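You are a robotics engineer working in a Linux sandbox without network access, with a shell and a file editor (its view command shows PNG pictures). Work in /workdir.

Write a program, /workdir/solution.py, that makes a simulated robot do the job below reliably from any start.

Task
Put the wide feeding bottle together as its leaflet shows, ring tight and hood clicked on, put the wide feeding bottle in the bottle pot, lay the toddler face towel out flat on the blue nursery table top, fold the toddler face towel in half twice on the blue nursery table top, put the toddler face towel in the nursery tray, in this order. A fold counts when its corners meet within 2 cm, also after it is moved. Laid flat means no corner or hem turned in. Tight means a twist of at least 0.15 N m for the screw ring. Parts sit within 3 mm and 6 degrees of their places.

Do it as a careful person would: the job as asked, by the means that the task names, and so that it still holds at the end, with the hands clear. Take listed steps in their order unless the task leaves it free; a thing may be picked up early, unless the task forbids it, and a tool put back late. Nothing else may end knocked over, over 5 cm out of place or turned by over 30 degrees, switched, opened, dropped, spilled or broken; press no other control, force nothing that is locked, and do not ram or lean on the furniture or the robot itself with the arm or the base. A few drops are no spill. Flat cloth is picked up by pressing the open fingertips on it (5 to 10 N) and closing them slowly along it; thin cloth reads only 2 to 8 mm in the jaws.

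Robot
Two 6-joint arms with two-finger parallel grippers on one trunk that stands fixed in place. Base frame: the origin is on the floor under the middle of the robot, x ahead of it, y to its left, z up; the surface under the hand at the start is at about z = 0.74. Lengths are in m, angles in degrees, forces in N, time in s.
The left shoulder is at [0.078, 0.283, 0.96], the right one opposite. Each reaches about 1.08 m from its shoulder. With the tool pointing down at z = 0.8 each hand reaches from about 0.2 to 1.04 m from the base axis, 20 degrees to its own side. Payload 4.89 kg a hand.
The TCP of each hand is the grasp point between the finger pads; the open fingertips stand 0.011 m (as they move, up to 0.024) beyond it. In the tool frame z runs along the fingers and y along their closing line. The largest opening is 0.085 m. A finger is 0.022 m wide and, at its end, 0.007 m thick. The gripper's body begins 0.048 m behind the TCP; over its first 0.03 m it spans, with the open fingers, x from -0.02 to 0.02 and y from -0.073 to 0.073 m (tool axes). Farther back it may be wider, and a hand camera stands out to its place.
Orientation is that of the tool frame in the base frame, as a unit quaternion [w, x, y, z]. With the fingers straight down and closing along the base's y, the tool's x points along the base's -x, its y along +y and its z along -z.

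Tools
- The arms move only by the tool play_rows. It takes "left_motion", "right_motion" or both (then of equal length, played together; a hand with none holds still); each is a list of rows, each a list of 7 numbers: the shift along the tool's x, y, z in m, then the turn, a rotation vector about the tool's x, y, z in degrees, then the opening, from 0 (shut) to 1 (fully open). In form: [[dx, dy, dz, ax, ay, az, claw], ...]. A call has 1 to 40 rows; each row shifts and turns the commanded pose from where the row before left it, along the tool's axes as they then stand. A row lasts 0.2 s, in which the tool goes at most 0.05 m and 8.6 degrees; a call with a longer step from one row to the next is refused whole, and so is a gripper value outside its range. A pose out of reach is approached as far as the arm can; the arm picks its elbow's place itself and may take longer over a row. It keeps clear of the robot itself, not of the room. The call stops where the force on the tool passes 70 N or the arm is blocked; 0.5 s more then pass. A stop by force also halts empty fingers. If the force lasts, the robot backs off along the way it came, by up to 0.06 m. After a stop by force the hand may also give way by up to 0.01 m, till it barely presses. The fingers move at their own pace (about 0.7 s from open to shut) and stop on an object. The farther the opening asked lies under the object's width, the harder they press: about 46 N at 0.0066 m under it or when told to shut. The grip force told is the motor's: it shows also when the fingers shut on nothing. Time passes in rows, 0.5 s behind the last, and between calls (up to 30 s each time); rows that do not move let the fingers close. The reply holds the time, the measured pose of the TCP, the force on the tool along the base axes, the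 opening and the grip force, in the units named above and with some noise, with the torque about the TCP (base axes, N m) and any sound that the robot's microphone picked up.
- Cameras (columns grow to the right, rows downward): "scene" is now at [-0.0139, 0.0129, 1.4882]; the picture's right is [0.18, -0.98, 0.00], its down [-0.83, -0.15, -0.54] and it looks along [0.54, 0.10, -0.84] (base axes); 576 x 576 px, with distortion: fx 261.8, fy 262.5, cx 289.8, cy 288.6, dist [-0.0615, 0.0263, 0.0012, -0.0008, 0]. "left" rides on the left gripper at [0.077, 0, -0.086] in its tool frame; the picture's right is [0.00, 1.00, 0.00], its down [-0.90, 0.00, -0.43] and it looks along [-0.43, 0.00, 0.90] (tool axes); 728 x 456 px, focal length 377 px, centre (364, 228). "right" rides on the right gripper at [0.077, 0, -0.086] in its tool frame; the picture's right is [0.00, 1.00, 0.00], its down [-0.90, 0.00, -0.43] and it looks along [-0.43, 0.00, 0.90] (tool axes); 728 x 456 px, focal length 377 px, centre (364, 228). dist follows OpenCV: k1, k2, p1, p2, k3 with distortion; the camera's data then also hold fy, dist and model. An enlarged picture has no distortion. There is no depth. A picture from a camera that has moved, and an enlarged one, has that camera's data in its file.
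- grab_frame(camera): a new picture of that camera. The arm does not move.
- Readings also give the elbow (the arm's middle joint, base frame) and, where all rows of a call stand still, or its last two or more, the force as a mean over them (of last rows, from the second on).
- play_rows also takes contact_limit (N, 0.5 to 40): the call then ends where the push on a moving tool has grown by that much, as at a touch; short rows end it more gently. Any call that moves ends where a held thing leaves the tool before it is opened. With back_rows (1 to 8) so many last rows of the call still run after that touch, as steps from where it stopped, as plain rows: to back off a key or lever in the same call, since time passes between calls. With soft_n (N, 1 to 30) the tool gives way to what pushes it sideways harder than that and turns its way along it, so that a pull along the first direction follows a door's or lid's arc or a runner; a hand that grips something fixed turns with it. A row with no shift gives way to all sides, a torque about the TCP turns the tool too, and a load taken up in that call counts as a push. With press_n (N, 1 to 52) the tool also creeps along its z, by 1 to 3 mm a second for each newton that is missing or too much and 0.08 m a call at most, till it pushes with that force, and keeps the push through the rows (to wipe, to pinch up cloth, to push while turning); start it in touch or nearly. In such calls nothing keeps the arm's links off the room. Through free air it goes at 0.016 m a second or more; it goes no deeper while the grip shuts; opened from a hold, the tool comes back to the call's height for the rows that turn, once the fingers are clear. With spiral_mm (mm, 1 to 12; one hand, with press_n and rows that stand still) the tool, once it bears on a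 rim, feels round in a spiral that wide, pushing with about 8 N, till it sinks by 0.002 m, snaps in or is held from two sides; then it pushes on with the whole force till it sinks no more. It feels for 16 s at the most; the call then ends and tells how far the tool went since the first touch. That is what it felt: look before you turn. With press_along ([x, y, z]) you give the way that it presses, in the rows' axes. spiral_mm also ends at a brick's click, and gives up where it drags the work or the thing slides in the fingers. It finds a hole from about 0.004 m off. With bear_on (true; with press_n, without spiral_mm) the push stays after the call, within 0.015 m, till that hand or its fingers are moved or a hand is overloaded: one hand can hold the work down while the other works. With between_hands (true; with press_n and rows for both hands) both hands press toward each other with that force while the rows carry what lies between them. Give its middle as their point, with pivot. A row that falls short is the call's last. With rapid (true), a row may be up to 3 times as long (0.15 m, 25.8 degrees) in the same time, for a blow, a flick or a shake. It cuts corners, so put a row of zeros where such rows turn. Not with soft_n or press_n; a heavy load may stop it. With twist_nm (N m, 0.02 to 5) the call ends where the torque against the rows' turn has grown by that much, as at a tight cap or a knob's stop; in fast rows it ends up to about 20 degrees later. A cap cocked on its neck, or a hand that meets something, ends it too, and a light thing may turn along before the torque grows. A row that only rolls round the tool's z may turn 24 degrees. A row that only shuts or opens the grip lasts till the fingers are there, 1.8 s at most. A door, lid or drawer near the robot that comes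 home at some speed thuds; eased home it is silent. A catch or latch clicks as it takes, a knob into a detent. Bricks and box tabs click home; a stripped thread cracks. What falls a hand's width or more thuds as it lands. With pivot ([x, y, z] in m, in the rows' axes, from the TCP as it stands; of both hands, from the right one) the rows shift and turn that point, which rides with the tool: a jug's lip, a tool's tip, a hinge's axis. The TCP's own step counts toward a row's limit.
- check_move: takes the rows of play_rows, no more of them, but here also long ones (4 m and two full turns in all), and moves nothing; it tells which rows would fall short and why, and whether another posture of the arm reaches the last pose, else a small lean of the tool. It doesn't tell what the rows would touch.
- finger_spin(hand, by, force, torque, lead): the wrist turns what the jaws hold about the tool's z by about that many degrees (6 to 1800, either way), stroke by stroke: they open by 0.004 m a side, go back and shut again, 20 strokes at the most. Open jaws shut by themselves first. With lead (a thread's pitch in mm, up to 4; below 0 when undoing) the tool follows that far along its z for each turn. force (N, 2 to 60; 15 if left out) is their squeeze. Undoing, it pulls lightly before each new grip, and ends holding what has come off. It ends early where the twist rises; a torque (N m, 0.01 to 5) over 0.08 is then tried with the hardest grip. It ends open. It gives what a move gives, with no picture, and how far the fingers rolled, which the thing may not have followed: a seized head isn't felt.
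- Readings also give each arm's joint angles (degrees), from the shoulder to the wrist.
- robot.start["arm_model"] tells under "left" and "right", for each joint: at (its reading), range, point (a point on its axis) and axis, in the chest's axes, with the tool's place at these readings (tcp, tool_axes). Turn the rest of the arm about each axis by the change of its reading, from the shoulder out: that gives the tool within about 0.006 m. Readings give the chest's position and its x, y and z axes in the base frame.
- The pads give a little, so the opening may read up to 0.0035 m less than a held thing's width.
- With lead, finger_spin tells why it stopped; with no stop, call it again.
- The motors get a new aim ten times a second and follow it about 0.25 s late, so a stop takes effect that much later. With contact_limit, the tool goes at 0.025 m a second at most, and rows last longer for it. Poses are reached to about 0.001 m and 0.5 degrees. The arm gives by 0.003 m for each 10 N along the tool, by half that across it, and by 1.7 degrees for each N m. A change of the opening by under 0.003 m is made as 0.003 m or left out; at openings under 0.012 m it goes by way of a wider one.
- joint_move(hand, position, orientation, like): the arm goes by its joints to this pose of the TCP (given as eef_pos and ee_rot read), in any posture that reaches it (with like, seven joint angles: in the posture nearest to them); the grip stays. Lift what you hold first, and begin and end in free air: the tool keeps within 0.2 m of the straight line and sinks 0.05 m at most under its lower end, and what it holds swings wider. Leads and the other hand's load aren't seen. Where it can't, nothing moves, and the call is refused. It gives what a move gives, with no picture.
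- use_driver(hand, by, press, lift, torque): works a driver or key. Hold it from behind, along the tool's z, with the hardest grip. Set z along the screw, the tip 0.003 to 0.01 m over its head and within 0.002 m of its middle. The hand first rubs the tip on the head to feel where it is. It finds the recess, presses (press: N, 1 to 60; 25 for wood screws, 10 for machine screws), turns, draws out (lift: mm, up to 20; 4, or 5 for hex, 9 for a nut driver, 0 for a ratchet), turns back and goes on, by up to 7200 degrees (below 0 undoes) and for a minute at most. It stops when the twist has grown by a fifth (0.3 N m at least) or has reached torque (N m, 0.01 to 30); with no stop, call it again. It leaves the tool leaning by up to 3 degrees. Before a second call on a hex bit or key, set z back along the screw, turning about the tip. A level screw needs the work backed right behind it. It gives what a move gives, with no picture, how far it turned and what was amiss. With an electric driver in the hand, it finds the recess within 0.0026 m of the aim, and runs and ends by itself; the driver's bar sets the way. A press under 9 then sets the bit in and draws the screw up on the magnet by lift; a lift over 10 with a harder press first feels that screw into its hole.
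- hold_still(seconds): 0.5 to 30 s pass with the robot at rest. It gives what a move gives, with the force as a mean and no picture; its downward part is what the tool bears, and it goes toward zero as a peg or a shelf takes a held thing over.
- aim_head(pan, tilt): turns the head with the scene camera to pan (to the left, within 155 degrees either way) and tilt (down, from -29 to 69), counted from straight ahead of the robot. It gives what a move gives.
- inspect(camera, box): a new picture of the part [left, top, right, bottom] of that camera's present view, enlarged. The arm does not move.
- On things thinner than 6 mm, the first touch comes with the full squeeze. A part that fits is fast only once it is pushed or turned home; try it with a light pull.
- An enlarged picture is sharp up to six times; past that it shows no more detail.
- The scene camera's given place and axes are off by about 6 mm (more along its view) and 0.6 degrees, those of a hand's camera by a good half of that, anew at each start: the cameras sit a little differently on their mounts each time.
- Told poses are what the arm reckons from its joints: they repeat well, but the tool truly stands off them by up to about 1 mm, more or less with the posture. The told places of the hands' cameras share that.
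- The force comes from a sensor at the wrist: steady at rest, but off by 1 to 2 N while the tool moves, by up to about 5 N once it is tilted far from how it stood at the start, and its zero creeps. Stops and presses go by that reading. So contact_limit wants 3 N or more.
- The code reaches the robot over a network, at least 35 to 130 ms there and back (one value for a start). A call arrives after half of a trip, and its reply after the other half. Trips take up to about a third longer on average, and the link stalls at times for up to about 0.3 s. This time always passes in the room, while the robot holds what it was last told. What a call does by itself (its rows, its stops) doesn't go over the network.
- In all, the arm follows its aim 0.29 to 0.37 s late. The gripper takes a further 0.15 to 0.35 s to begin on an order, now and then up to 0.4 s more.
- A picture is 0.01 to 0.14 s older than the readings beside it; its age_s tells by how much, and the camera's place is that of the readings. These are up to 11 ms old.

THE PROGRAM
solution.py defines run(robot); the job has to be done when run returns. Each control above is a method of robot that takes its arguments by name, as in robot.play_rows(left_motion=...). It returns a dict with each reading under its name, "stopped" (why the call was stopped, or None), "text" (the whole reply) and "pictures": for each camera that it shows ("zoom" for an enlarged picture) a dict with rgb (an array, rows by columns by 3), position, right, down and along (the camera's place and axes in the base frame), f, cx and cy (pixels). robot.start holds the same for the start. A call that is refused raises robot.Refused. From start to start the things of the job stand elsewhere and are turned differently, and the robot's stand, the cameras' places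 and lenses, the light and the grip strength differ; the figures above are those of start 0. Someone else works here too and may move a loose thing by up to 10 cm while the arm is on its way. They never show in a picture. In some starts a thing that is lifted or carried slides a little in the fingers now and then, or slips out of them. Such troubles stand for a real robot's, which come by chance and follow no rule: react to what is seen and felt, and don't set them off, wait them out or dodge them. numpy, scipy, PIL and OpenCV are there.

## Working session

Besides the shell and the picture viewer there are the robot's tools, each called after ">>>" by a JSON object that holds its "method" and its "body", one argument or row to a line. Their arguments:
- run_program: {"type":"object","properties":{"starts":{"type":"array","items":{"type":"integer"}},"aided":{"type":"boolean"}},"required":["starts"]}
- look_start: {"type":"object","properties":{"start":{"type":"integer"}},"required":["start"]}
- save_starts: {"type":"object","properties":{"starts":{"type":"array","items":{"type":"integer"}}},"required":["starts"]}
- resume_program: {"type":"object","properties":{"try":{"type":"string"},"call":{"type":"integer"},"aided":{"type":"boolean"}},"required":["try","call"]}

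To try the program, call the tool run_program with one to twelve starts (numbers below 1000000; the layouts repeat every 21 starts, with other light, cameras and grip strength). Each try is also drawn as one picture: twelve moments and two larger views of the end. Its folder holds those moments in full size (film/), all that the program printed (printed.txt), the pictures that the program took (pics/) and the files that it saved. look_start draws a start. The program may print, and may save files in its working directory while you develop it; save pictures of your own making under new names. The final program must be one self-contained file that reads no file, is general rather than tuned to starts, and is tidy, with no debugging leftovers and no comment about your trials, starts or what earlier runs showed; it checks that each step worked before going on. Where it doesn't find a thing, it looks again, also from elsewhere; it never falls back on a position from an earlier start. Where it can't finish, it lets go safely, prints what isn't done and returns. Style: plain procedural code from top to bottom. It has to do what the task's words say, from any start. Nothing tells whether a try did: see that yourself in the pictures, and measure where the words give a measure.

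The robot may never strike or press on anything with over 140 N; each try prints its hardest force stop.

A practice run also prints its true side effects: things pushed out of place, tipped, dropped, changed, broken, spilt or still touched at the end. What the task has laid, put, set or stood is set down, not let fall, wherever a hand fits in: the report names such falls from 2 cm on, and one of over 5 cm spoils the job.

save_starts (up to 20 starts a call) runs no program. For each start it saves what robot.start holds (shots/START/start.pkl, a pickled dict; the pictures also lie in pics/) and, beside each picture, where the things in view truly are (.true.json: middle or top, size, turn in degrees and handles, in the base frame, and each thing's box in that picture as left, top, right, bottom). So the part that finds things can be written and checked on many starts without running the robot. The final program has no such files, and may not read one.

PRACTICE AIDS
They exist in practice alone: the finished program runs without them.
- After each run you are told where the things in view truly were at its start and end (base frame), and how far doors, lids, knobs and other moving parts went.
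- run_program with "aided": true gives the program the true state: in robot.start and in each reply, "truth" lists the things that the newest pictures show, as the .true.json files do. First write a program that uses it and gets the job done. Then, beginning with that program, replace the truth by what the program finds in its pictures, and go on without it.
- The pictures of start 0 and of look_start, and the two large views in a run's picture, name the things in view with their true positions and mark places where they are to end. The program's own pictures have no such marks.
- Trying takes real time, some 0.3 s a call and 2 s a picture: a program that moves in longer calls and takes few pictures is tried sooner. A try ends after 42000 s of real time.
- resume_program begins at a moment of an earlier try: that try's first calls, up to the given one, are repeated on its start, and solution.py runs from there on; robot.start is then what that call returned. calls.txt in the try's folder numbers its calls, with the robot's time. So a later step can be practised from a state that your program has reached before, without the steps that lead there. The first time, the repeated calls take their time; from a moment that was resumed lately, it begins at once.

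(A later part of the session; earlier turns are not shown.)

>>> {"method": "run_program", "body": {
  "starts": [66,67,69,70,72,74,76,81],
  "aided": true
}}

```text
start 66: the program ran to its end; ended at 813 s after 489 calls; force stops 0; side effects: face towel is still touched; picture: runs/038_start66/film.png
truly, at the start (base frame, m): wide feeding bottle middle [0.548, -0.04, 0.792], turned -22.0 degrees; grip sleeve middle [0.379, 0.013, 0.756], turned -171.0 degrees; air vent middle [0.401, 0.107, 0.75], turned 40.0 degrees; amber teat middle [0.636, -0.035, 0.76], turned -139.0 degrees; screw ring middle [0.634, 0.053, 0.751], turned -6.0 degrees; teat hood middle [0.358, -0.114, 0.766], turned -170.0 degrees; bottle pot top [0.35, -0.272, 0.744], turned -108.0 degrees; toddler face towel middle [0.528, 0.325, 0.766], its own corners [[0.611, 0.353, 0.776], [0.62, 0.283, 0.748], [0.602, 0.301, 0.761], [0.463, 0.423, 0.747]], 26% lying open; blue nursery table top top [0.655, 0.0, 0.74], turned -90.0 degrees; nursery tray top [0.56, -0.245, 0.744], turned -87.0 degrees; small towel basket middle [0.551, 0.349, 0.762], turned -91.0 degrees; nursery tray middle [0.56, -0.245, 0.757], turned -87.0 degrees; bottle leaflet middle [0.809, -0.04, 0.873], turned -90.0 degrees; bottle pot middle [0.35, -0.272, 0.77], turned -108.0 degrees
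truly, at the end (base frame, m): wide feeding bottle middle [0.656, -0.085, 0.766], turned 27.0 degrees; grip sleeve middle [0.664, 0.027, 0.756], turned -177.0 degrees; air vent middle [0.445, 0.102, 0.75], turned 50.0 degrees; amber teat middle [0.691, -0.005, 0.751], turned 151.0 degrees; screw ring middle [0.7, 0.068, 0.751], turned 24.0 degrees; teat hood middle [0.365, -0.115, 0.766], turned -179.0 degrees; bottle pot top [0.35, -0.272, 0.744], turned -108.0 degrees; toddler face towel middle [0.586, -0.047, 1.258], its own corners [[0.606, -0.063, 1.144], [0.59, -0.013, 1.055], [0.569, -0.082, 1.25], [0.567, -0.085, 1.426]], 14% lying open; blue nursery table top top [0.655, 0.0, 0.74], turned -90.0 degrees; nursery tray top [0.557, -0.251, 0.744], turned -88.0 degrees
GIVEUP the bottle is not to be seen
 hand_picture
    picture = robot.grab_frame(camera=hand)['pictures'][hand]
              ~~~~~~~~~~~~~~~~^^^^^^^^^^^^^
  File "solution.py", line 1739, in call
    if _tm.time()-_T0>CAP: raise RuntimeError('wall cap')
                           ^^^^^^^^^^^^^^^^^^^^^^^^^^^^^^
RuntimeError: wall cap

start 67: the program ran to its end; ended at 1093 s after 657 calls; force stops 0; side effects: face towel is still touched; picture: runs/038_start67/film.png
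truly, at the start (base frame, m): wide feeding bottle middle [0.639, 0.11, 0.792], turned -15.0 degrees; grip sleeve middle [0.539, -0.026, 0.756], turned 35.0 degrees; air vent middle [0.58, 0.186, 0.75], turned -144.0 degrees; amber teat middle [0.774, 0.07, 0.76], turned 114.0 degrees; screw ring middle [0.643, -0.003, 0.751], turned 153.0 degrees; teat hood middle [0.757, -0.114, 0.766], turned -74.0 degrees; bottle pot top [0.465, -0.193, 0.744], turned -113.0 degrees; toddler face towel middle [0.629, 0.373, 0.765], its own corners [[0.711, 0.403, 0.776], [0.72, 0.332, 0.748], [0.703, 0.354, 0.759], [0.563, 0.454, 0.777]], 28% lying open; blue nursery table top top [0.755, 0.05, 0.74], turned -90.0 degrees; nursery tray top [0.689, -0.291, 0.744], turned -91.0 degrees; small towel basket middle [0.622, 0.36, 0.762], turned -81.0 degrees; bottle pot middle [0.465, -0.193, 0.77], turned -113.0 degrees; nursery tray middle [0.689, -0.291, 0.757], turned -91.0 degrees
truly, at the end (base frame, m): wide feeding bottle middle [0.423, -0.325, 0.796], turned -6.0 degrees; grip sleeve middle [0.423, -0.324, 0.771], turned 44.0 degrees; screw ring middle [0.423, -0.325, 0.849], turned 153.0 degrees; teat hood middle [0.423, -0.325, 0.875], turned -168.0 degrees; toddler face towel middle [0.577, 0.027, 0.747], its own corners [[0.449, -0.142, 0.743], [0.673, -0.134, 0.762], [0.671, 0.192, 0.76], [0.451, 0.196, 0.743]], 92% lying open; blue nursery table top top [0.755, 0.05, 0.74], turned -90.0 degrees; nursery tray top [0.689, -0.291, 0.744], turned -91.0 degrees; nursery tray middle [0.689, -0.291, 0.757], turned -91.0 degrees; small towel basket middle [0.622, 0.36, 0.762], turned -81.0 degrees; bottle leaflet middle [0.964, 0.028, 0.873], turned -104.0 degrees; bottle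 pot middle [0.423, -0.321, 0.77], turned -116.0 degrees
0, in play
    READING.update(robot.play_rows(**rows, **options))
                   ~~~~~~~~~~~~~~~^^^^^^^^^^^^^^^^^^^
  File "solution.py", line 1739, in call
    if _tm.time()-_T0>CAP: raise RuntimeError('wall cap')
                           ^^^^^^^^^^^^^^^^^^^^^^^^^^^^^^
RuntimeError: wall cap

start 69: the program ran to its end; ended at 1057 s after 669 calls; force stops 0; side effects: face towel is still touched; picture: runs/038_start69/film.png
truly, at the start (base frame, m): wide feeding bottle middle [0.609, 0.069, 0.792], turned 103.0 degrees; grip sleeve middle [0.435, 0.153, 0.756], turned -90.0 degrees; air vent middle [0.571, 0.185, 0.75], turned 9.0 degrees; amber teat middle [0.512, -0.062, 0.76], turned -162.0 degrees; screw ring middle [0.354, 0.049, 0.751], turned -8.0 degrees; teat hood middle [0.494, 0.069, 0.766], turned 174.0 degrees; bottle pot top [0.369, -0.248, 0.744], turned -110.0 degrees; toddler face towel middle [0.529, 0.426, 0.767], its own corners [[0.611, 0.455, 0.776], [0.62, 0.383, 0.747], [0.602, 0.406, 0.762], [0.461, 0.524, 0.747]], 26% lying open; blue nursery table top top [0.655, 0.1, 0.74], turned -90.0 degrees; nursery tray top [0.583, -0.267, 0.744], turned -88.0 degrees; nursery tray middle [0.583, -0.267, 0.757], turned -88.0 degrees; bottle pot middle [0.369, -0.248, 0.77], turned -110.0 degrees; small towel basket middle [0.539, 0.457, 0.762], turned -93.0 degrees; bottle leaflet middle [0.848, 0.052, 0.873], turned -83.0 degrees
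truly, at the end (base frame, m): wide feeding bottle middle [0.368, -0.251, 0.796], turned 116.0 degrees; grip sleeve middle [0.368, -0.252, 0.771], turned 0.0 degrees; screw ring middle [0.368, -0.251, 0.849], turned -16.0 degrees; teat hood middle [0.368, -0.251, 0.875], turned 79.0 degrees; bottle pot top [0.369, -0.248, 0.744], turned -110.0 degrees; toddler face towel middle [0.584, 0.001, 1.296], its own corners [[0.601, -0.043, 1.261], [0.594, -0.062, 1.279], [0.563, 0.128, 1.298], [0.571, 0.117, 1.283]], 24% lying open; blue nursery table top top [0.655, 0.1, 0.74], turned -90.0 degrees; nursery tray top [0.583, -0.267, 0.744], turned -88.0 degrees
0, in play
    READING.update(robot.play_rows(**rows, **options))
                   ~~~~~~~~~~~~~~~^^^^^^^^^^^^^^^^^^^
  File "solution.py", line 1739, in call
    if _tm.time()-_T0>CAP: raise RuntimeError('wall cap')
                           ^^^^^^^^^^^^^^^^^^^^^^^^^^^^^^
RuntimeError: wall cap

start 70: the program ran to its end; ended at 641 s after 373 calls; force stops 0; side effects: none; picture: runs/038_start70/film.png
truly, at the start (base frame, m): wide feeding bottle middle [0.579, -0.139, 0.792], turned 69.0 degrees; grip sleeve middle [0.663, -0.109, 0.756], turned 1.0 degrees; air vent middle [0.819, -0.039, 0.75], turned 159.0 degrees; amber teat middle [0.68, 0.145, 0.76], turned -166.0 degrees; screw ring middle [0.609, 0.038, 0.751], turned -44.0 degrees; teat hood middle [0.76, -0.114, 0.766], turned 153.0 degrees; toddler face towel middle [0.635, 0.323, 0.773], its own corners [[0.711, 0.352, 0.775], [0.72, 0.282, 0.748], [0.706, 0.307, 0.757], [0.556, 0.393, 0.743]], 24% lying open; blue nursery table top top [0.755, 0.0, 0.74], turned -90.0 degrees; nursery tray top [0.77, -0.372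, 0.744], turned -95.0 degrees; nursery tray middle [0.77, -0.372, 0.757], turned -95.0 degrees; bottle pot middle [0.471, -0.097, 0.77], turned -41.0 degrees; small towel basket middle [0.714, 0.306, 0.762], turned -88.0 degrees
truly, at the end (base frame, m): wide feeding bottle middle [0.469, -0.102, 0.796], turned 88.0 degrees; grip sleeve middle [0.468, -0.102, 0.771], turned 46.0 degrees; screw ring middle [0.469, -0.102, 0.849], turned -45.0 degrees; teat hood middle [0.469, -0.102, 0.875], turned 61.0 degrees; bottle pot top [0.466, -0.102, 0.744], turned -36.0 degrees; toddler face towel middle [0.77, -0.38, 0.756], its own corners [[0.705, -0.46, 0.749], [0.696, -0.458, 0.754], [0.707, -0.459, 0.761], [0.703, -0.446, 0.769]], 27% lying open; blue nursery table top top [0.755, 0.0, 0.74], turned -90.0 degrees; nursery tray top [0.77, -0.372, 0.744], turned -95.0 degrees

start 72: the program ran to its end; ended at 1020 s after 622 calls; force stops 0; side effects: face towel is still touched; picture: runs/038_start72/film.png
truly, at the start (base frame, m): wide feeding bottle middle [0.691, -0.013, 0.792], turned 44.0 degrees; grip sleeve middle [0.457, 0.244, 0.756], turned -104.0 degrees; air vent middle [0.654, 0.157, 0.75], turned -111.0 degrees; amber teat middle [0.397, -0.01, 0.76], turned 16.0 degrees; screw ring middle [0.574, 0.181, 0.751], turned -174.0 degrees; teat hood middle [0.571, -0.018, 0.766], turned 88.0 degrees; bottle pot top [0.427, 0.091, 0.744], turned 123.0 degrees; toddler face towel middle [0.529, 0.474, 0.767], its own corners [[0.611, 0.504, 0.777], [0.617, 0.433, 0.749], [0.603, 0.452, 0.765], [0.46, 0.575, 0.747]], 27% lying open; blue nursery table top top [0.655, 0.15, 0.74], turned -90.0 degrees; nursery tray top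 [0.538, -0.214, 0.744], turned -74.0 degrees; small towel basket middle [0.554, 0.516, 0.762], turned -71.0 degrees; nursery tray middle [0.538, -0.214, 0.757], turned -74.0 degrees; bottle leaflet middle [0.855, 0.197, 0.873], turned -90.0 degrees; bottle pot middle [0.427, 0.091, 0.77], turned 123.0 degrees
truly, at the end (base frame, m): wide feeding bottle middle [0.328, -0.199, 0.796], turned 54.0 degrees; grip sleeve middle [0.328, -0.199, 0.771], turned -92.0 degrees; screw ring middle [0.328, -0.199, 0.849], turned -167.0 degrees; teat hood middle [0.328, -0.199, 0.875], turned -2.0 degrees; bottle pot top [0.329, -0.195, 0.744], turned 121.0 degrees; toddler face towel middle [0.581, 0.044, 1.313], its own corners [[0.551, 0.126, 1.204], [0.571, 0.118, 1.169], [0.567, 0.084, 1.427], [0.568, 0.087, 1.425]], 14% lying open; blue nursery table top top [0.655, 0.15, 0.74], turned -90.0 degrees; nursery tray top [0.538, -0.214, 0.744], turned -74.0 degrees
0, in play
    READING.update(robot.play_rows(**rows, **options))
                   ~~~~~~~~~~~~~~~^^^^^^^^^^^^^^^^^^^
  File "solution.py", line 1739, in call
    if _tm.time()-_T0>CAP: raise RuntimeError('wall cap')
                           ^^^^^^^^^^^^^^^^^^^^^^^^^^^^^^
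RuntimeError: wall cap

start 74: the program ran to its end; ended at 1050 s after 665 calls; force stops 0; side effects: face towel is still touched; picture: runs/038_start74/film.png
truly, at the start (base frame, m): wide feeding bottle middle [0.347, -0.123, 0.792], turned -6.0 degrees; grip sleeve middle [0.487, 0.125, 0.756], turned 92.0 degrees; air vent middle [0.603, -0.005, 0.75], turned 161.0 degrees; amber teat middle [0.478, -0.174, 0.76], turned 97.0 degrees; screw ring middle [0.504, -0.09, 0.751], turned 96.0 degrees; teat hood middle [0.619, -0.101, 0.766], turned 62.0 degrees; bottle pot top [0.406, 0.032, 0.744], turned 100.0 degrees; toddler face towel middle [0.531, 0.325, 0.766], its own corners [[0.611, 0.354, 0.776], [0.62, 0.283, 0.747], [0.603, 0.299, 0.758], [0.468, 0.424, 0.747]], 26% lying open; blue nursery table top top [0.655, 0.0, 0.74], turned -90.0 degrees; nursery tray top [0.487, -0.363, 0.744], turned -88.0 degrees; nursery tray middle [0.487, -0.363, 0.757], turned -88.0 degrees; small towel basket middle [0.55, 0.355, 0.762], turned -120.0 degrees; bottle pot middle [0.406, 0.032, 0.77], turned 100.0 degrees; bottle leaflet middle [0.826, -0.108, 0.873], turned -106.0 degrees
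truly, at the end (base frame, m): wide feeding bottle middle [0.329, -0.379, 0.796], turned 2.0 degrees; grip sleeve middle [0.329, -0.378, 0.771], turned 110.0 degrees; screw ring middle [0.329, -0.379, 0.849], turned 99.0 degrees; teat hood middle [0.329, -0.379, 0.875], turned -29.0 degrees; toddler face towel middle [0.504, -0.053, 1.085], its own corners [[0.494, -0.169, 0.92], [0.496, -0.159, 1.17], [0.497, 0.122, 1.168], [0.492, -0.128, 1.111]], 17% lying open; blue nursery table top top [0.655, 0.0, 0.74], turned -90.0 degrees; nursery tray top [0.487, -0.363, 0.744], turned -88.0 degrees
0, in play
    READING.update(robot.play_rows(**rows, **options))
                   ~~~~~~~~~~~~~~~^^^^^^^^^^^^^^^^^^^
  File "solution.py", line 1739, in call
    if _tm.time()-_T0>CAP: raise RuntimeError('wall cap')
                           ^^^^^^^^^^^^^^^^^^^^^^^^^^^^^^
RuntimeError: wall cap

start 76: the program ran to its end; ended at 932 s after 548 calls; force stops 0; side effects: face towel is still touched; picture: runs/038_start76/film.png
truly, at the start (base frame, m): wide feeding bottle middle [0.59, 0.302, 0.792], turned -22.0 degrees; grip sleeve middle [0.383, 0.132, 0.756], turned -32.0 degrees; air vent middle [0.571, 0.199, 0.75], turned 162.0 degrees; amber teat middle [0.515, 0.082, 0.76], turned -68.0 degrees; screw ring middle [0.617, 0.083, 0.751], turned 99.0 degrees; teat hood middle [0.283, 0.066, 0.766], turned -74.0 degrees; bottle pot top [0.297, -0.122, 0.744], turned -78.0 degrees; toddler face towel middle [0.48, 0.478, 0.769], its own corners [[0.56, 0.504, 0.776], [0.57, 0.432, 0.748], [0.554, 0.455, 0.77], [0.408, 0.574, 0.747]], 25% lying open; blue nursery table top top [0.605, 0.15, 0.74], turned -90.0 degrees; nursery tray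 top [0.595, -0.189, 0.744], turned -79.0 degrees; small towel basket middle [0.482, 0.52, 0.762], turned -99.0 degrees; bottle pot middle [0.297, -0.122, 0.77], turned -78.0 degrees; nursery tray middle [0.595, -0.189, 0.757], turned -79.0 degrees; bottle leaflet middle [0.804, 0.209, 0.873], turned -81.0 degrees
truly, at the end (base frame, m): wide feeding bottle middle [0.408, 0.297, 0.792], turned -21.0 degrees; grip sleeve middle [0.407, 0.298, 0.767], turned -33.0 degrees; air vent middle [0.574, 0.339, 0.75], turned 109.0 degrees; amber teat middle [0.619, 0.089, 0.751], turned -155.0 degrees; screw ring middle [0.673, 0.114, 0.751], turned -121.0 degrees; teat hood middle [0.283, 0.066, 0.766], turned -74.0 degrees; bottle pot top [0.297, -0.122, 0.744], turned -78.0 degrees; toddler face towel middle [0.591, 0.043, 1.258], its own corners [[0.577, 0.076, 1.42], [0.542, 0.086, 1.263], [0.625, 0.08, 1.054], [0.597, -0.018, 1.172]], 11% lying open; blue nursery table top top [0.605, 0.15, 0.74], turned -90.0 degrees; nursery tray top [0.595, -0.189, 0.744], turned -79.0 degrees; bottle leaflet middle [0.804, 0.209, 0.873], turned -81.0 degrees; nursery tray middle [0.595, -0.189, 0.757], turned -79.0 degrees
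GIVEUP the vent could not be gripped
0, in play
    READING.update(robot.play_rows(**rows, **options))
                   ~~~~~~~~~~~~~~~^^^^^^^^^^^^^^^^^^^
  File "solution.py", line 1739, in call
    if _tm.time()-_T0>CAP: raise RuntimeError('wall cap')
                           ^^^^^^^^^^^^^^^^^^^^^^^^^^^^^^
RuntimeError: wall cap

start 81: the program ran to its end; ended at 1097 s after 680 calls; force stops 0; side effects: face towel is still touched; picture: runs/038_start81/film.png
truly, at the start (base frame, m): wide feeding bottle middle [0.653, -0.011, 0.792], turned -140.0 degrees; grip sleeve middle [0.595, 0.103, 0.756], turned -91.0 degrees; air vent middle [0.758, 0.177, 0.75], turned 146.0 degrees; amber teat middle [0.614, -0.085, 0.76], turned 1.0 degrees; screw ring middle [0.762, 0.094, 0.751], turned 74.0 degrees; teat hood middle [0.789, 0.006, 0.766], turned -28.0 degrees; bottle pot top [0.635, -0.278, 0.744], turned -120.0 degrees; toddler face towel middle [0.679, 0.373, 0.765], its own corners [[0.764, 0.4, 0.773], [0.771, 0.332, 0.753], [0.757, 0.355, 0.766], [0.605, 0.474, 0.747]], 28% lying open; blue nursery table top top [0.805, 0.05, 0.74], turned -90.0 degrees; nursery tray top [0.826, -0.255, 0.744], turned -91.0 degrees; small towel basket middle [0.674, 0.362, 0.762], turned -105.0 degrees; bottle pot middle [0.635, -0.278, 0.77], turned -120.0 degrees; nursery tray middle [0.826, -0.255, 0.757], turned -91.0 degrees
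truly, at the end (base frame, m): wide feeding bottle middle [0.632, -0.276, 0.796], turned -130.0 degrees; grip sleeve middle [0.632, -0.275, 0.771], turned -88.0 degrees; screw ring middle [0.632, -0.276, 0.849], turned 103.0 degrees; teat hood middle [0.632, -0.276, 0.875], turned -120.0 degrees; bottle pot top [0.635, -0.278, 0.744], turned -120.0 degrees; toddler face towel middle [0.611, -0.05, 1.287], its own corners [[0.563, -0.04, 1.259], [0.548, -0.077, 1.409], [0.598, 0.014, 1.177], [0.663, -0.068, 1.094]], 15% lying open; blue nursery table top top [0.805, 0.05, 0.74], turned -90.0 degrees; nursery tray top [0.826, -0.255, 0.744], turned -91.0 degrees; small towel basket middle [0.674, 0.362, 0.762], turned -105.0 degrees
0, in play
    READING.update(robot.play_rows(**rows, **options))
                   ~~~~~~~~~~~~~~~^^^^^^^^^^^^^^^^^^^
  File "solution.py", line 1739, in call
    if _tm.time()-_T0>CAP: raise RuntimeError('wall cap')
                           ^^^^^^^^^^^^^^^^^^^^^^^^^^^^^^
RuntimeError: wall cap
```

```bash
cd /workdir; cat dev/tl.sh; cat dev/fl.py; for s in 67 69; do echo == $s; dev/tl.sh runs/038_start$s | cut -c1-200; done
```

```text
#!/bin/bash
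# brief towel log
for d in "$@"; do echo "=== $d"; W=${W:-165} python3 /workdir/dev/lg.py $d/log.txt | sed -E 's/ (bottle|sleeve|vent|teat|ring|hood|pot)\([^)]*\)//g' | sed -n '/CLEARED\|BOTTLE DONE/,/Traceback/p' | grep -v -E "^#[0-9]+ PIC.$|survey|hover|park|pinch:|look:|PIC[lr] |change_hands:|take_diagonal:|box_of|let_go:|draw_taut:|lay_flat:|towel_place|pinch_middle:" | awk '/lowest_tip \(/{l=$0;next} /take_lowest_tip:/{if(l!=""){print $1,$2,"tip",$4,$5; l=""}; next} {print}'; done
"""fold log: only the lines that tell about folds; corner offsets in the towel's frame"""
import sys,re,subprocess,numpy as np,os
for d in sys.argv[1:]:
    out=subprocess.run(['python3','/workdir/dev/lg.py',d+'/log.txt'],capture_output=True,text=True,env=dict(os.environ,W='400')).stdout.split('\n')
    for l in out:
        if re.search(r'hover|park|survey|look_at_towel area',l) or re.fullmatch(r'#\d+ PIC\w',l): continue
        l=re.sub(r' (bottle|sleeve|vent|teat|ring|hood|pot)\([^)]*\)','',l)
        m=re.search(r'towel ((\([^)]*\) ){4})',l)
        if m:
            c=np.array([[float(v) for v in q.split(',')] for q in re.findall(r'\(([^)]*)\)',m.group(1))])
            dd=np.linalg.norm(c[:,None,:2]-c[:,:2],axis=-1)
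            if dd.max()<70: l+=f' SPREAD {dd.max():.0f}'
        print(l[:170])
== 67
=== runs/038_start67
BOTTLE DONE
 look_at_towel area 0.0270 (545,395|95) (562,358|103) (601,292|72) (679,291|73) (733,396|126) (736,438|42) (744,428|31) (755,476|104) (611,479|123) (592,484|68)
 pinch_corners => False
 look_at_towel area 0.0248 (520,377|101) (537,340|101) (574,280|70) (650,278|75) (700,378|121) (703,419|40) (712,410|28) (723,455|101) (585,458|129) (564,463|75)
#180 333s tip R(637.8,28.3,1276.1) o5.6
 change_hands length 0.170
#192 353s tip L(543.7,-50.6,1189.7) o3.6
 change_hands length 0.244
#205 370s tip R(536.7,59.4,1081.7) o2.4
 take_diagonal => True
 draw_taut 0.431
#208 386s draw_out:1378 L(642.4,227.3,819) o3.2 F0.2 R(643.4,-173.5,820.3) o2.4 F-0.1
#209 PICs towel (508,-20,743) (643,-198,833) (571,68,743) (642,249,830) open 0.35
 corner_below d(5.1,10.1) 91
#220 PICs towel (549,-31,761) (627,-141,748) (561,78,745) (642,249,830) open 0.38
 pinch_corners => True
 draw_taut 0.288
#224 PICs towel (575,-125,1152) (549,-113,929) (533,188,987) (575,193,1180) open 0.17
 hangs_open => True
#226 417s draw_out:1378 L(675.8,167.6,778.5) o3.2 F-0.1 R(678.2,-113.3,778.8) o4.1 F1.4
#229 PICs towel (729,-128,747) (462,-116,745) (526,215,745) (681,183,757) open 0.86
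 look_at_towel area 0.0812 (458,-119|91) (730,-130|91) (735,158|91) (693,185|98) (525,214|91)
 corner_below d(2.6,-2) 92
 corner_below d(6.1,4) 89
#241 PICs towel (722,-135,747) (505,-115,762) (566,199,757) (665,181,775) open 0.77
 pinch_corners => True
 draw_taut 0.300
#245 PICs towel (596,-137,924) (574,-141,1152) (574,197,1151) (583,201,920) open 0.1
#246 PICs towel (595,-137,924) (574,-141,1152) (574,197,1151) (576,200,920) open 0.1
 hangs_open => True
#247 453s draw_out:1378 L(678.1,176.1,780.7) o4.3 F-1.2 R(677.4,-119.6,781.2) o4.1 F1.3
#250 PICs towel (448,-139,743) (710,-139,754) (713,197,743) (449,200,744) open 1.0
 look_at_towel area 0.0929 (441,-141|93) (716,-142|86) (715,195|90) (445,199|91)
 can_fold => True
 corner_below d(-1.8,1.3) 89
 corner_below d(-5.4,7.4) 93
 outermost (715,196.7) way(-100,0.9)
 outermost (711.3,-139.2) way(-100,0.9)
#261 PICs towel (463,-139,743) (670,-136,775) (674,191,755) (463,199,744) open 0.85
 fold_lengthwise => None
#265 PICs towel (463,-139,743) (719,-135,747) (720,196,743) (463,199,744) open 0.98
 look_at_towel area 0.0903 (458,-141|93) (721,-136|96) (719,193|108) (459,198|93)
 corner_below d(6.6,1.7) 93
 corner_below d(7.9,2.7) 92
#277 PICs towel (505,-137,755) (719,-134,747) (722,200,743) (506,195,757) open 0.89
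 pinch_corners => True
 draw_taut 0.307
#281 PICs towel (575,-144,1146) (579,-134,917) (574,202,920) (573,196,1147) open 0.09
 hangs_open => True
#283 506s draw_out:1378 L(677.5,178.9,780.4) o4.1 F-0.3 R(676.6,-123.9,778.5) o4.1 F1.5
#286 PICs towel (709,-141,746) (448,-136,743) (450,201,749) (714,194,749) open 0.99
 look_at_towel area 0.0930 (442,-138|94) (710,-143|89) (719,195|85) (447,200|92)
 can_fold => True
 corner_below d(-5.6,-2.2) 94
 corner_below d(-1.1,2.1) 96
 outermost (714.4,196.8) way(-100,1.7)
 outermost (710.6,-142.4) way(-100,1.7)
#297 PICs towel (667,-132,768) (457,-133,743) (465,205,749) (671,192,770) open 0.86
#298 528s swing_over:1514 L(521.7,171.9,799.5) o4.3 F0.8 R(518.7,-136.3,801.6) o4.1 F0.9
 fold_gauge l (464,201) front 58 d 133 side 28
 fold_gauge r (454,-132) front 65 d 137 side -3
#301 530s swing_over:1529 L(520.7,172.8,799.7) o4.3 F0.2 R(506.3,-130.3,801.2) o4.1 F0.5
 fold_gauge l (464,201) front 57 d 133 side 28
 fold_gauge r (454,-131) front 52 d 128 side 1
#304 531s swing_over:1529 L(520.6,172.8,799.6) o4.3 F-0.2 R(506.1,-128.4,801.5) o4.1 F0.6
#305 533s fold_lengthwise:1577 L(512.4,173,781.7) o4.1 F1.3 R(497.7,-129,783.5) o4.1 F0.5
#306 PICs towel (503,-136,773) (453,-133,744) (472,204,749) (516,186,775) open 0.51
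#308 PICl> towel (458,-141,754) (450,-132,743) (472,204,748) (470,193,752) open 0.52
 stacked_corners l at(464,201) (-6,-7) (-9,3) (-9,3)
#309 PICr>
 stacked_corners r at(454,-131) (2,2) (0,3) (-7,9)
 fold_lengthwise => 16,3,2,2
 look_at_towel area 0.0459 (576,-142|84) (602,190|80) (468,202|94) (441,-132|124)
 corner_below d(15.9,-0.7) 93
 outermost (469,202.7) way(-7.6,-99.7)
 outermost (469,202.7) way(-7.6,-99.7)
#320 PICs towel (458,-139,755) (450,-130,743) (488,189,767) (478,175,791) open 0.48
 outermost (469,202.7) way(-7.6,-99.7)
#321 554s swing_over:1514 L(502.1,-62.3,810.6) o6.0 F-0.4
 fold_gauge l (447,-145) front 87 d 200 side 49
#323 555s swing_over:1529 L(516.3,-81.7,811.1) o6.0 F-0.1
 fold_gauge l (447,-143) front 67 d 182 side 64
#325 556s swing_over:1529 L(518,-85.6,811) o6.0 F0
 fold_gauge l (448,-144) front 64 d 181 side 66
#327 558s swing_over:1529 L(517,-87.6,810.9) o6.0 F0
#328 559s fold_across:1609 L(517.2,-88.3,791) o6.0 F1.6
#329 PICs towel (458,-141,755) (450,-132,743) (461,-60,777) (459,-98,809) open 0.27
 stacked_corners l at(448,-144) (-11,2) (3,-2) (2,-1)
 fold_across => 16
 look_at_towel area 0.0250 (447,-152|121) (584,-144|103) (580,16|90) (444,29|93) (434,-125|144)
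#343 PICs towel (455,-147,748) (446,-136,743) (447,-138,762) (449,-153,755) open 0.22
#344 589s lay_folded:1629 R(686.4,-311.1,826.4) o12.5 F0.4
#345 591s lay_folded:1629 R(688.4,-251.4,787.7) o12.5 F0.4
#346 PICs towel (616,-370,753) (617,-372,747) (607,-353,767) (616,-372,765) open 0.23
#349 PICs towel (616,-370,753) (617,-372,747) (607,-353,765) (616,-373,763) open 0.27
 look_at_towel area 0.0258 (603,-371|115) (753,-391|85) (754,-224|111) (617,-207|85)
#351 597s travel:390 R(629.3,-382.6,925) o40.5 F0.6
 stacked_corners r at(599,-380) (-27,-6) (-8,-16) (-29,-5)
 put_in_tray => 22
 look_at_towel area 0.0268 (616,-379|116) (768,-399|84) (772,-231|108) (630,-211|86)
 pinch_corners => False
 look_at_towel area 0.0246 (588,-362|115) (734,-383|86) (738,-221|108) (604,-202|85)
 lowest_tip none
#376 633s tip L(539.3,-11.2,1344) o0.0
 lowest_tip none
#387 645s tip L(553.3,-33.5,1343.5) o3.2
 change_hands length 0.097
#399 661s tip R(619.1,35.6,1122.3) o3.6
 change_hands length 0.312
#412 682s tip L(614.7,-17.8,1204.2) o4.1
 change_hands length 0.233
#425 699s tip R(587.1,3.3,1172.7) o2.4
 change_hands length 0.266
 take_diagonal => False
#435 PICs towel (709,208,764) (499,145,744) (552,18,743) (473,-12,763) open 0.38
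 look_at_towel area 0.0344 (485,-17|56) (575,-62|102) (732,213|51) (496,143|92) (488,20|97)
 corner_below d(-8.6,6.6) 43
#446 PICs towel (710,203,763) (497,147,745) (554,18,743) (496,20,787) open 0.37
 pinch_corners => True
#447 742s take_up:1457 R(528.1,258.5,830.1) o6.0 F1.2
#450 PICs towel (742,200,747) (496,204,746) (574,90,746) (494,311,788) open 0.38
 look_at_towel area 0.0332 (483,86|91) (512,82|129) (526,87|161) (573,91|119) (747,201|69) (643,262|112) (585,301|6) (524,334|71) (494,204|95) (485,162|135)
 corner_below d(-5.2,-16.9) 62
#460 PICs towel (742,200,747) (496,205,746) (570,85,746) (490,306,786) open 0.37
 pinch_corners => True
#461 765s take_up:1457 L(520.9,326.3,831.1) o5.6 F0.3
#464 PICs towel (710,177,743) (510,252,743) (619,421,750) (567,346,747) open 0.35
 look_at_towel area 0.0319 (477,251|92) (682,163|140) (709,179|62) (625,432|87) (556,445|119)
 pinch_corners => False
 look_at_towel area 0.0292 (456,239|91) (652,156|142) (678,171|66) (598,412|89) (533,426|121)
#486 809s tip R(580.4,-3.7,1179.4) o3.6
 change_hands length 0.260
#499 826s tip L(610.6,-11.8,1102.1) o2.4
 take_diagonal => True
 draw_taut 0.422
#502 840s draw_out:1378 L(642.6,223.5,820) o2.4 F0 R(641,-169.4,820) o3.6 F0.5
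#503 PICs towel (635,-203,828) (543,-27,743) (642,244,830) (505,67,743) open 0.34
 corner_below d(4,16.3) 96
#514 PICs towel (718,-162,744) (583,-31,792) (642,244,830) (517,45,743) open 0.46
 pinch_corners => True
 draw_taut 0.290
#518 PICs towel (568,-166,955) (576,-119,1180) (575,194,1179) (569,-42,1068) open 0.14
 hangs_open => False
#521 869s shake:1407 L(574.7,157.8,1170.2) o2.4 F-0.1 R(576.8,-102.4,1170) o4.3 F0.2
 draw_taut 0.291
#524 PICs towel (550,-154,953) (576,-119,1180) (575,194,1180) (562,-42,1070) open 0.14
#525 PICs towel (556,-156,953) (576,-119,1180) (575,194,1180) (563,-42,1070) open 0.14
 hangs_open => False
#527 876s shake:1407 L(574.5,157.6,1170.1) o2.4 F0 R(576.3,-103.1,1170.8) o4.3 F0.7
 draw_taut 0.290
#530 PICs towel (542,-149,953) (576,-120,1180) (575,193,1180) (562,-43,1070) open 0.14
#531 PICs towel (547,-151,952) (576,-120,1180) (576,193,1180) (564,-43,1070) open 0.14
 hangs_open => False
#544 901s tip R(666.7,51.4,1094.9) o3.2
 change_hands length 0.347
#557 919s tip L(616.3,-5.6,1098.1) o2.4
 take_diagonal => True
 draw_taut 0.439
#560 934s draw_out:1378 L(644.6,233.2,821.3) o2.4 F-0.6 R(641.7,-177.7,820.1) o3.2 F0.7
#561 PICs towel (641,-191,796) (536,-24,752) (644,251,815) (491,70,745) open 0.39
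 corner_below d(0,18.9) 96
#572 PICs towel (694,-160,743) (575,-35,798) (645,251,815) (526,39,744) open 0.42
 pinch_corners => True
 draw_taut 0.288
#576 PICs towel (553,-161,949) (577,-135,1186) (576,190,1164) (547,-61,1089) open 0.15
#577 PICs towel (555,-161,949) (577,-135,1186) (576,190,1164) (551,-61,1088) open 0.15
 hangs_open => False
#579 963s shake:1407 L(575.1,157.5,1169.9) o2.4 F0 R(575.3,-101.6,1169.7) o6.4 F0.7
 draw_taut 0.292
#582 PICs towel (553,-150,947) (576,-133,1189) (575,192,1165) (542,-59,1094) open 0.16
#583 PICs towel (554,-148,947) (576,-133,1189) (575,192,1165) (546,-59,1093) open 0.16
 hangs_open => False
#585 970s shake:1407 L(574.4,159.7,1170.3) o2.4 F-0.6 R(574.7,-103.6,1169.6) o6.4 F0.6
 draw_taut 0.293
#588 PICs towel (555,-146,946) (576,-134,1188) (575,192,1165) (544,-58,1094) open 0.16
#589 PICs towel (556,-146,946) (576,-134,1188) (575,192,1164) (547,-59,1093) open 0.16
 hangs_open => False
#602 996s tip R(647.4,18.3,1081.9) o4.1
 change_hands length 0.359
#615 1013s tip L(617.5,-18.7,1087.8) o2.4
 take_diagonal => True
 draw_taut 0.438
#618 1027s draw_out:1378 L(642.8,230,820.3) o2.4 F-0.6 R(645.5,-175.5,820.7) o3.6 F1.5
#619 PICs towel (645,-188,800) (542,-19,754) (643,251,827) (494,80,744) open 0.4
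 corner_below d(-4,16.8) 97
#630 PICs towel (702,-153,743) (578,-22,785) (643,251,826) (524,51,744) open 0.44
 pinch_corners => True
 draw_taut 0.294
#634 PICs towel (593,-120,912) (576,-132,1175) (575,196,1176) (495,187,964) open 0.14
#635 PICs towel (597,-118,912) (576,-132,1175) (575,196,1176) (507,191,961) open 0.12
 hangs_open => True
#636 1059s draw_out:1378 L(677.5,169.9,779.9) o2.4 F-0.2 R(677.7,-117.3,779.7) o8.8 F1.7
#639 PICs towel (435,-119,743) (700,-140,746) (725,194,744) (484,197,743) open 1.0
 look_at_towel area 0.0916 (429,-121|86) (700,-142|91) (725,194|90) (488,216|128)
 corner_below d(-0.6,-0.3) 90
 corner_below d(-1.8,2.2) 87
#651 PICs towel (442,-121,743) (659,-130,761) (684,193,753) (490,196,743) open 0.88
 pinch_corners => True
 draw_taut 0.302
#655 PICs towel (561,-148,926) (578,-139,1152) (577,192,1148) (598,175,936) open 0.11
#656 PICs towel (565,-148,926) (578,-139,1152) (577,192,1148) (603,177,937) open 0.11
 hangs_open => True
#657 1093s draw_out:1378 L(677.6,177.6,779.8) o4.1 F0 R(677.3,-119.3,780.9) o4.3 F1.7
Traceback (most recent call last):
== 69
=== runs/038_start69
BOTTLE DONE
 look_at_towel area 0.0227 (448,433|125) (470,402|128) (589,372|115) (627,441|132) (628,475|139) (635,472|26) (646,517|99) (500,524|135) (464,523|94)
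 pinch_corners => False
 look_at_towel area 0.0208 (429,414|131) (451,383|120) (496,358|140) (562,355|118) (600,422|134) (601,454|146) (608,452|26) (616,497|95) (479,502|136) (444,500|93)
#156 291s tip R(627.2,19,1299) o2.4
 change_hands length 0.148
#168 309s tip L(540.9,-7.4,1087.1) o3.2
 take_diagonal => True
 draw_taut 0.437
#171 324s draw_out:1378 L(581.8,298.8,819.3) o3.2 F0.7 R(546.1,-104.4,819.6) o2.4 F0.8
#172 PICs towel (427,73,743) (545,-119,811) (448,147,745) (583,317,841) open 0.35
 corner_below d(-5.9,-12.1) 94
#183 PICs towel (422,63,743) (545,-119,811) (483,155,770) (650,261,743) open 0.46
 pinch_corners => True
 draw_taut 0.291
#187 PICs towel (515,-70,940) (497,-56,1162) (497,261,1160) (497,263,928) open 0.1
 hangs_open => True
#189 356s draw_out:1378 L(611.8,235.4,780.1) o4.8 F0.5 R(586.4,-47.8,779.6) o2.4 F-0.4
#192 PICs towel (387,-69,743) (648,-73,743) (653,252,743) (391,269,743) open 0.99
 look_at_towel area 0.0867 (388,-68|92) (647,-71|89) (652,247|100) (392,266|87)
 can_fold => True
 corner_below d(-0.4,3.7) 93
 corner_below d(0.7,-0.9) 84
 outermost (654.3,251.5) way(-99.9,4.2)
 outermost (649.4,-72.2) way(-99.9,4.2)
#203 PICs towel (398,-72,743) (608,-71,761) (615,253,754) (401,266,743) open 0.88
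 fold_lengthwise => None
#207 PICs towel (398,-72,743) (656,-75,743) (659,254,743) (400,266,743) open 0.98
 look_at_towel area 0.0860 (398,-70|92) (654,-74|88) (657,250|93) (403,263|90)
 corner_below d(-3.6,3.4) 89
 corner_below d(1.3,-0.4) 90
#219 PICs towel (440,-70,757) (650,-80,743) (659,255,743) (441,260,756) open 0.88
 pinch_corners => True
 draw_taut 0.309
#223 PICs towel (496,-68,1144) (493,-68,924) (503,270,918) (496,272,1148) open 0.08
#224 PICs towel (496,-68,1144) (498,-69,924) (500,269,918) (496,272,1148) open 0.07
 hangs_open => True
#225 411s draw_out:1378 L(613,246.2,781.6) o3.6 F1.6 R(587.2,-58.2,779.6) o4.0 F-0.3
#228 PICs towel (622,-79,746) (359,-54,750) (390,283,749) (652,256,752) open 1.0
 look_at_towel area 0.0887 (363,-54|91) (622,-77|91) (657,254|84) (395,281|91)
 can_fold => True
 corner_below d(-7.3,-0.6) 96
 corner_below d(-0.1,1.8) 92
 outermost (650.8,258.7) way(-99.5,9.6)
 outermost (624,-76.9) way(-99.5,9.6)
#239 PICs towel (583,-65,768) (365,-53,750) (399,284,750) (609,252,773) open 0.89
#240 435s swing_over:1514 L(468.4,245.8,801.8) o4.4 F1.4 R(440.6,-59.2,800.6) o3.2 F1.1
 fold_gauge l (393,284) front 79 d 147 side 32
 fold_gauge r (363,-50) front 79 d 162 side -3
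#243 436s swing_over:1529 L(450.6,252.2,800.6) o4.4 F1.2 R(423.3,-53.2,800.3) o3.2 F-0.3
 fold_gauge l (393,283) front 60 d 136 side 27
 fold_gauge r (363,-50) front 60 d 154 side 2
#246 438s swing_over:1529 L(445.2,251.2,801.2) o4.4 F0.6 R(405.3,-51.2,800.2) o3.2 F0.2
 fold_gauge l (394,283) front 54 d 134 side 28
 fold_gauge r (364,-49) front 41 d 143 side 1
#249 440s swing_over:1529 L(442.3,250.8,801.2) o4.4 F0.6 R(394.5,-48.4,800.2) o3.2 F0.5
 fold_gauge l (393,283) front 52 d 134 side 28
 fold_gauge r (365,-44) front 29 d 135 side -2
#252 441s swing_over:1529 L(440.2,250.7,801.1) o4.4 F0.6 R(395.2,-44.2,800) o3.2 F-1.2
 fold_gauge l (394,283) front 49 d 134 side 28
 fold_gauge r (365,-45) front 30 d 135 side 3
#255 442s swing_over:1529 L(438.3,251.6,801.1) o4.4 F0.5 R(395.2,-44.2,800.1) o3.2 F-1.2
#256 444s fold_lengthwise:1577 L(429.7,252.4,783.3) o4.0 F1.3 R(386.8,-43.2,782.1) o3.2 F0.6
#257 PICs towel (390,-53,773) (366,-53,752) (399,284,750) (435,260,778) open 0.52
#259 PICl> towel (369,-51,752) (364,-53,746) (398,284,748) (403,276,753) open 0.52
 stacked_corners l at(394,283) (-6,-4) (-3,2) (-3,2)
#260 PICr>
 stacked_corners r at(365,-45) (-6,3) (-2,8) (-3,9)
 fold_lengthwise => 20,-3,3,-6
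 look_at_towel area 0.0457 (366,-51|90) (496,-65|89) (532,272|78) (402,281|91)
 corner_below d(-5.1,1) 94
 corner_below d(-0.2,0.1) 90
#274 PICs towel (409,-50,785) (407,-50,777) (435,264,773) (435,262,793) open 0.42
 pinch_corners => True
 draw_taut 0.302
#278 PICs towel (497,-60,1172) (495,-60,1165) (497,263,1162) (497,261,1182) open 0.19
 hangs_open => False
#281 477s shake:1407 L(496.1,239.1,1170.4) o4.4 F1 R(497.2,-32.4,1169.6) o4.4 F-0.2
 draw_taut 0.302
 hangs_open => False
#287 484s shake:1407 L(496.4,239.5,1170.4) o4.4 F1.1 R(496.4,-33.5,1170) o4.4 F-0.6
 draw_taut 0.300
 hangs_open => False
#304 510s tip L(644.3,-45.7,1122.1) o4.4
 change_hands length 0.316
#317 530s tip R(629.9,20.2,1179.5) o4.0
 change_hands length 0.259
#330 551s tip L(595.1,11.9,1131.3) o4.0
 change_hands length 0.309
#343 567s tip R(542.5,77.2,1100.8) o2.4
 take_diagonal => True
 draw_taut 0.397
#346 581s draw_out:1378 L(579.7,281,820) o4.0 F1.4 R(548.4,-85.8,819.4) o2.4 F-0.6
#347 PICs towel (547,-105,797) (456,44,743) (581,279,800) (454,200,743) open 0.34
 corner_below d(-0.9,-4.3) 93
#358 PICs towel (546,-105,797) (451,34,743) (585,303,743) (495,211,758) open 0.36
 pinch_corners => True
 draw_taut 0.310
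#362 PICs towel (497,-70,1147) (487,-85,989) (517,242,913) (497,272,1148) open 0.12
#363 PICs towel (497,-70,1147) (485,-80,989) (511,245,912) (497,272,1148) open 0.12
 hangs_open => True
#364 612s draw_out:1378 L(612.4,247.1,780.6) o3.6 F1.4 R(585.7,-58.1,779.9) o2.4 F-0.7
#367 PICs towel (563,-46,749) (430,-86,743) (379,248,746) (644,261,753) open 0.89
 look_at_towel area 0.0799 (431,-85|92) (627,-54|88) (650,260|84) (382,245|91)
 can_fold => False
 corner_below d(-3.7,2.4) 93
 corner_below d(-1.4,1.9) 90
#379 PICs towel (566,-46,749) (468,-74,758) (415,240,747) (641,264,753) open 0.8
 pinch_corners => True
 draw_taut 0.309
#383 PICs towel (522,-76,919) (497,-70,1146) (494,266,1134) (533,258,919) open 0.12
#384 PICs towel (531,-73,921) (497,-70,1146) (494,266,1134) (533,258,918) open 0.13
 hangs_open => True
#385 648s draw_out:1378 L(611.9,246.5,780.3) o2.4 F0.8 R(586.5,-57.2,778.5) o4.0 F-0.3
#388 PICs towel (356,-61,743) (617,-79,754) (648,255,743) (390,275,743) open 1.0
 look_at_towel area 0.0881 (357,-60|92) (623,-80|89) (647,250|96) (392,271|89)
 can_fold => True
 corner_below d(-1.7,5.8) 77
 corner_below d(-3.7,5.1) 95
 outermost (649.5,255.2) way(-99.7,8)
 outermost (620.1,-79.2) way(-99.7,8)
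#399 PICs towel (371,-66,743) (579,-73,772) (608,248,754) (395,271,743) open 0.85
#400 671s swing_over:1514 L(464.9,239.6,802.2) o4.8 F0.4 R(433.3,-62.3,800.3) o4.8 F0.2
 fold_gauge l (393,271) front 74 d 125 side 25
 fold_gauge r (365,-65) front 67 d 136 side 9
#403 672s swing_over:1529 L(464.6,237.4,802.1) o4.8 F0.6 R(428.5,-66.9,800) o4.8 F0.3
 fold_gauge l (394,269) front 73 d 124 side 25
 fold_gauge r (362,-67) front 66 d 136 side 6
#406 674s swing_over:1529 L(464.2,236,802) o4.8 F0.6 R(425.5,-68.8,800.1) o4.8 F-0.2
 fold_gauge l (395,268) front 72 d 124 side 26
 fold_gauge r (360,-68) front 66 d 135 side 5
#409 675s swing_over:1529 L(464.5,235.5,801.9) o5.2 F0.8 R(422.3,-69.7,801.3) o4.8 F-0.2
#410 677s fold_lengthwise:1577 L(456.1,236.2,783.7) o4.8 F0.5 R(414,-69,782.9) o4.8 F0.2
#411 PICs towel (359,-68,743) (416,-84,778) (469,241,762) (397,267,743) open 0.51
#413 PICl> towel (359,-68,743) (410,-77,779) (474,247,760) (397,267,743) open 0.51
 stacked_corners l at(395,268) (-45,-20) (-2,1) (-3,2)
#414 PICr>
 stacked_corners r at(360,-68) (-41,6) (-2,0) (-3,1)
 fold_lengthwise => 4,-42,6,-41
 look_at_towel area 0.0447 (360,-66|94) (492,-84|92) (526,252|80) (398,263|89)
 corner_below d(-2.6,3.8) 88
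 corner_below d(1.4,-1.3) 93
#428 PICs towel (352,-63,743) (414,-79,774) (484,243,756) (437,261,755) open 0.47
 pinch_corners => False
#431 PICs towel (352,-63,743) (399,-77,779) (492,242,762) (415,269,743) open 0.51
 look_at_towel area 0.0443 (353,-60|94) (485,-86|90) (540,243|78) (418,266|90)
 corner_below d(-4,2.8) 91
 corner_below d(1.1,-0.9) 94
#443 PICs towel (355,-61,743) (393,-74,758) (503,232,758) (454,259,755) open 0.46
 pinch_corners => False
#446 PICs towel (362,-65,743) (419,-83,771) (505,232,760) (427,266,743) open 0.5
 look_at_towel area 0.0438 (363,-63|95) (496,-86|91) (551,236|77) (429,263|92)
 can_fold => False
 corner_below d(-12.5,-3.1) 99
 corner_below d(-2.1,2.8) 86
#458 PICs towel (359,-64,743) (403,-81,777) (495,236,771) (429,266,743) open 0.4
 pinch_corners => True
 draw_taut 0.287
#462 PICs towel (495,-48,1042) (451,-51,1076) (496,268,1154) (505,256,1050) open 0.21
#463 PICs towel (496,-49,1042) (454,-51,1073) (496,268,1154) (507,256,1051) open 0.21
 hangs_open => False
#465 754s shake:1407 L(496.9,232.1,1169.7) o7.6 F0.4 R(496.6,-26.1,1169.5) o8.4 F-0.1
 draw_taut 0.288
#468 PICs towel (499,-48,1042) (457,-50,1072) (496,268,1154) (507,256,1050) open 0.21
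#469 PICs towel (496,-49,1042) (460,-50,1070) (496,268,1154) (509,255,1050) open 0.21
 hangs_open => False
#471 761s shake:1407 L(497.2,232.6,1170.1) o7.6 F0.9 R(497.2,-26.2,1169.8) o8.4 F-0.7
 draw_taut 0.288
#474 PICs towel (504,-47,1042) (451,-51,1075) (496,269,1154) (504,256,1050) open 0.22
#475 PICs towel (499,-48,1042) (457,-50,1071) (496,269,1154) (503,256,1050) open 0.21
 hangs_open => False
#488 790s tip R(597.6,12.6,1161) o6.0
 change_hands length 0.275
#501 810s tip L(582.8,-51.2,1140.3) o7.2
 change_hands length 0.290
#514 831s tip R(652.6,25.6,1137.8) o3.2
 change_hands length 0.303
#527 851s tip L(595.2,4.8,1089.4) o4.4
 take_diagonal => True
 draw_taut 0.439
#530 866s draw_out:1378 L(582.4,301.5,819.8) o4.4 F1.5 R(546.4,-107,819.5) o3.2 F-0.4
#531 PICs towel (545,-117,789) (457,43,743) (585,325,833) (442,183,743) open 0.35
 corner_below d(2.1,19.5) 97
#541 PICs towel (580,-91,747) (493,34,764) (585,325,833) (435,202,743) open 0.43
 pinch_corners => True
 draw_taut 0.298
#545 PICs towel (480,-49,926) (497,-66,1153) (500,276,1183) (451,258,975) open 0.12
#546 PICs towel (482,-50,925) (497,-66,1153) (500,276,1183) (452,258,975) open 0.12
 hangs_open => True
#547 896s draw_out:1378 L(612.2,240.5,779.9) o4.8 F1.3 R(586.7,-51.5,779.2) o4.0 F-0.1
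#550 PICs towel (360,-36,743) (621,-78,753) (684,251,743) (436,294,743) open 0.99
 look_at_towel area 0.0871 (361,-34|88) (626,-77|86) (683,248|95) (439,291|89)
 can_fold => True
 corner_below d(-1.7,4.1) 90
 corner_below d(-2.8,3.3) 91
 outermost (683,252.1) way(-98.6,16.7)
 outermost (624.3,-76.5) way(-98.6,16.7)
#561 PICs towel (373,-44,743) (583,-69,772) (642,258,757) (431,289,743) open 0.86
#562 919s swing_over:1514 L(507.9,252.3,800.7) o4.0 F2 R(438.5,-43.7,800.4) o4.0 F0.1
 fold_gauge l (430,289) front 83 d 140 side 22
 fold_gauge r (364,-43) front 73 d 143 side 12
#565 921s swing_over:1529 L(493,250.5,801.5) o4.0 F1.1 R(418.6,-48.3,800.9) o4.0 F-0.3
 fold_gauge l (432,284) front 66 d 135 side 22
 fold_gauge r (356,-45) front 62 d 137 side 8
#568 922s swing_over:1529 L(485.2,247.6,800.4) o4.0 F1.4 R(407.4,-50.6,801.1) o4.0 F0.4
 fold_gauge l (432,281) front 58 d 132 side 24
 fold_gauge r (351,-46) front 56 d 137 side 5
#571 924s swing_over:1529 L(482.4,245,800.8) o4.0 F1.7 R(396.8,-51,800.8) o4.0 F0.2
 fold_gauge l (432,279) front 55 d 129 side 24
 fold_gauge r (347,-47) front 50 d 136 side 5
#574 926s swing_over:1529 L(482.4,243.2,800.4) o4.0 F2 R(388.1,-50.4,801.1) o4.0 F-0.8
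 fold_gauge l (432,277) front 55 d 129 side 24
 fold_gauge r (343,-47) front 45 d 134 side 4
#577 927s swing_over:1529 L(481.5,241.2,800.1) o4.0 F0.9 R(382.1,-50,800.4) o4.0 F-0.3
 fold_gauge l (433,275) front 54 d 129 side 25
 fold_gauge r (341,-47) front 41 d 132 side 5
#580 928s swing_over:1529 L(481.5,238.8,800.6) o4.0 F1.4 R(379.5,-51.5,800.8) o4.0 F-0.2
#581 930s fold_lengthwise:1577 L(473.2,241,782.9) o4.0 F1.2 R(371,-50.1,783.3) o3.6 F0.1
#582 PICs towel (336,-48,743) (372,-67,775) (488,255,762) (441,273,743) open 0.5
#584 PICl> towel (339,-47,743) (341,-48,754) (447,268,762) (441,273,743) open 0.51
 stacked_corners l at(433,275) (-14,-5) (-7,0) (-9,2)
#585 PICr>
 stacked_corners r at(341,-47) (-2,-4) (-1,1) (-1,1)
 fold_lengthwise => 19,-5,-4,-2
 look_at_towel area 0.0442 (341,-46|87) (467,-83|92) (571,235|69) (444,269|89)
 corner_below d(-2.9,3.9) 89
 corner_below d(-0.9,1) 92
#599 PICs towel (377,-57,757) (378,-58,771) (479,255,791) (478,260,756) open 0.41
 pinch_corners => True
 draw_taut 0.301
#603 PICs towel (494,-68,1144) (496,-67,1158) (498,265,1178) (496,271,1143) open 0.16
 hangs_open => False
#606 963s shake:1407 L(497.4,239,1170.3) o6.0 F0.6 R(497.4,-32.4,1170.1) o7.2 F0.1
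 draw_taut 0.302
 hangs_open => False
#612 971s shake:1407 L(497.6,240,1169.7) o6.0 F1 R(497.7,-33.6,1169.9) o7.2 F-1.3
 draw_taut 0.303
#615 PICs towel (494,-69,1144) (496,-69,1158) (499,265,1178) (497,271,1144) open 0.14
 hangs_open => False
#629 997s tip R(641.7,15.9,1134.6) o7.6
 change_hands length 0.306
#642 1019s tip L(574.9,-18.5,1176.7) o6.4
 change_hands length 0.258
#655 1039s tip R(576,42.4,1152) o7.2
 change_hands length 0.279
#668 1056s tip L(601.1,-19.3,1176.9) o4.4
Traceback (most recent call last):
```

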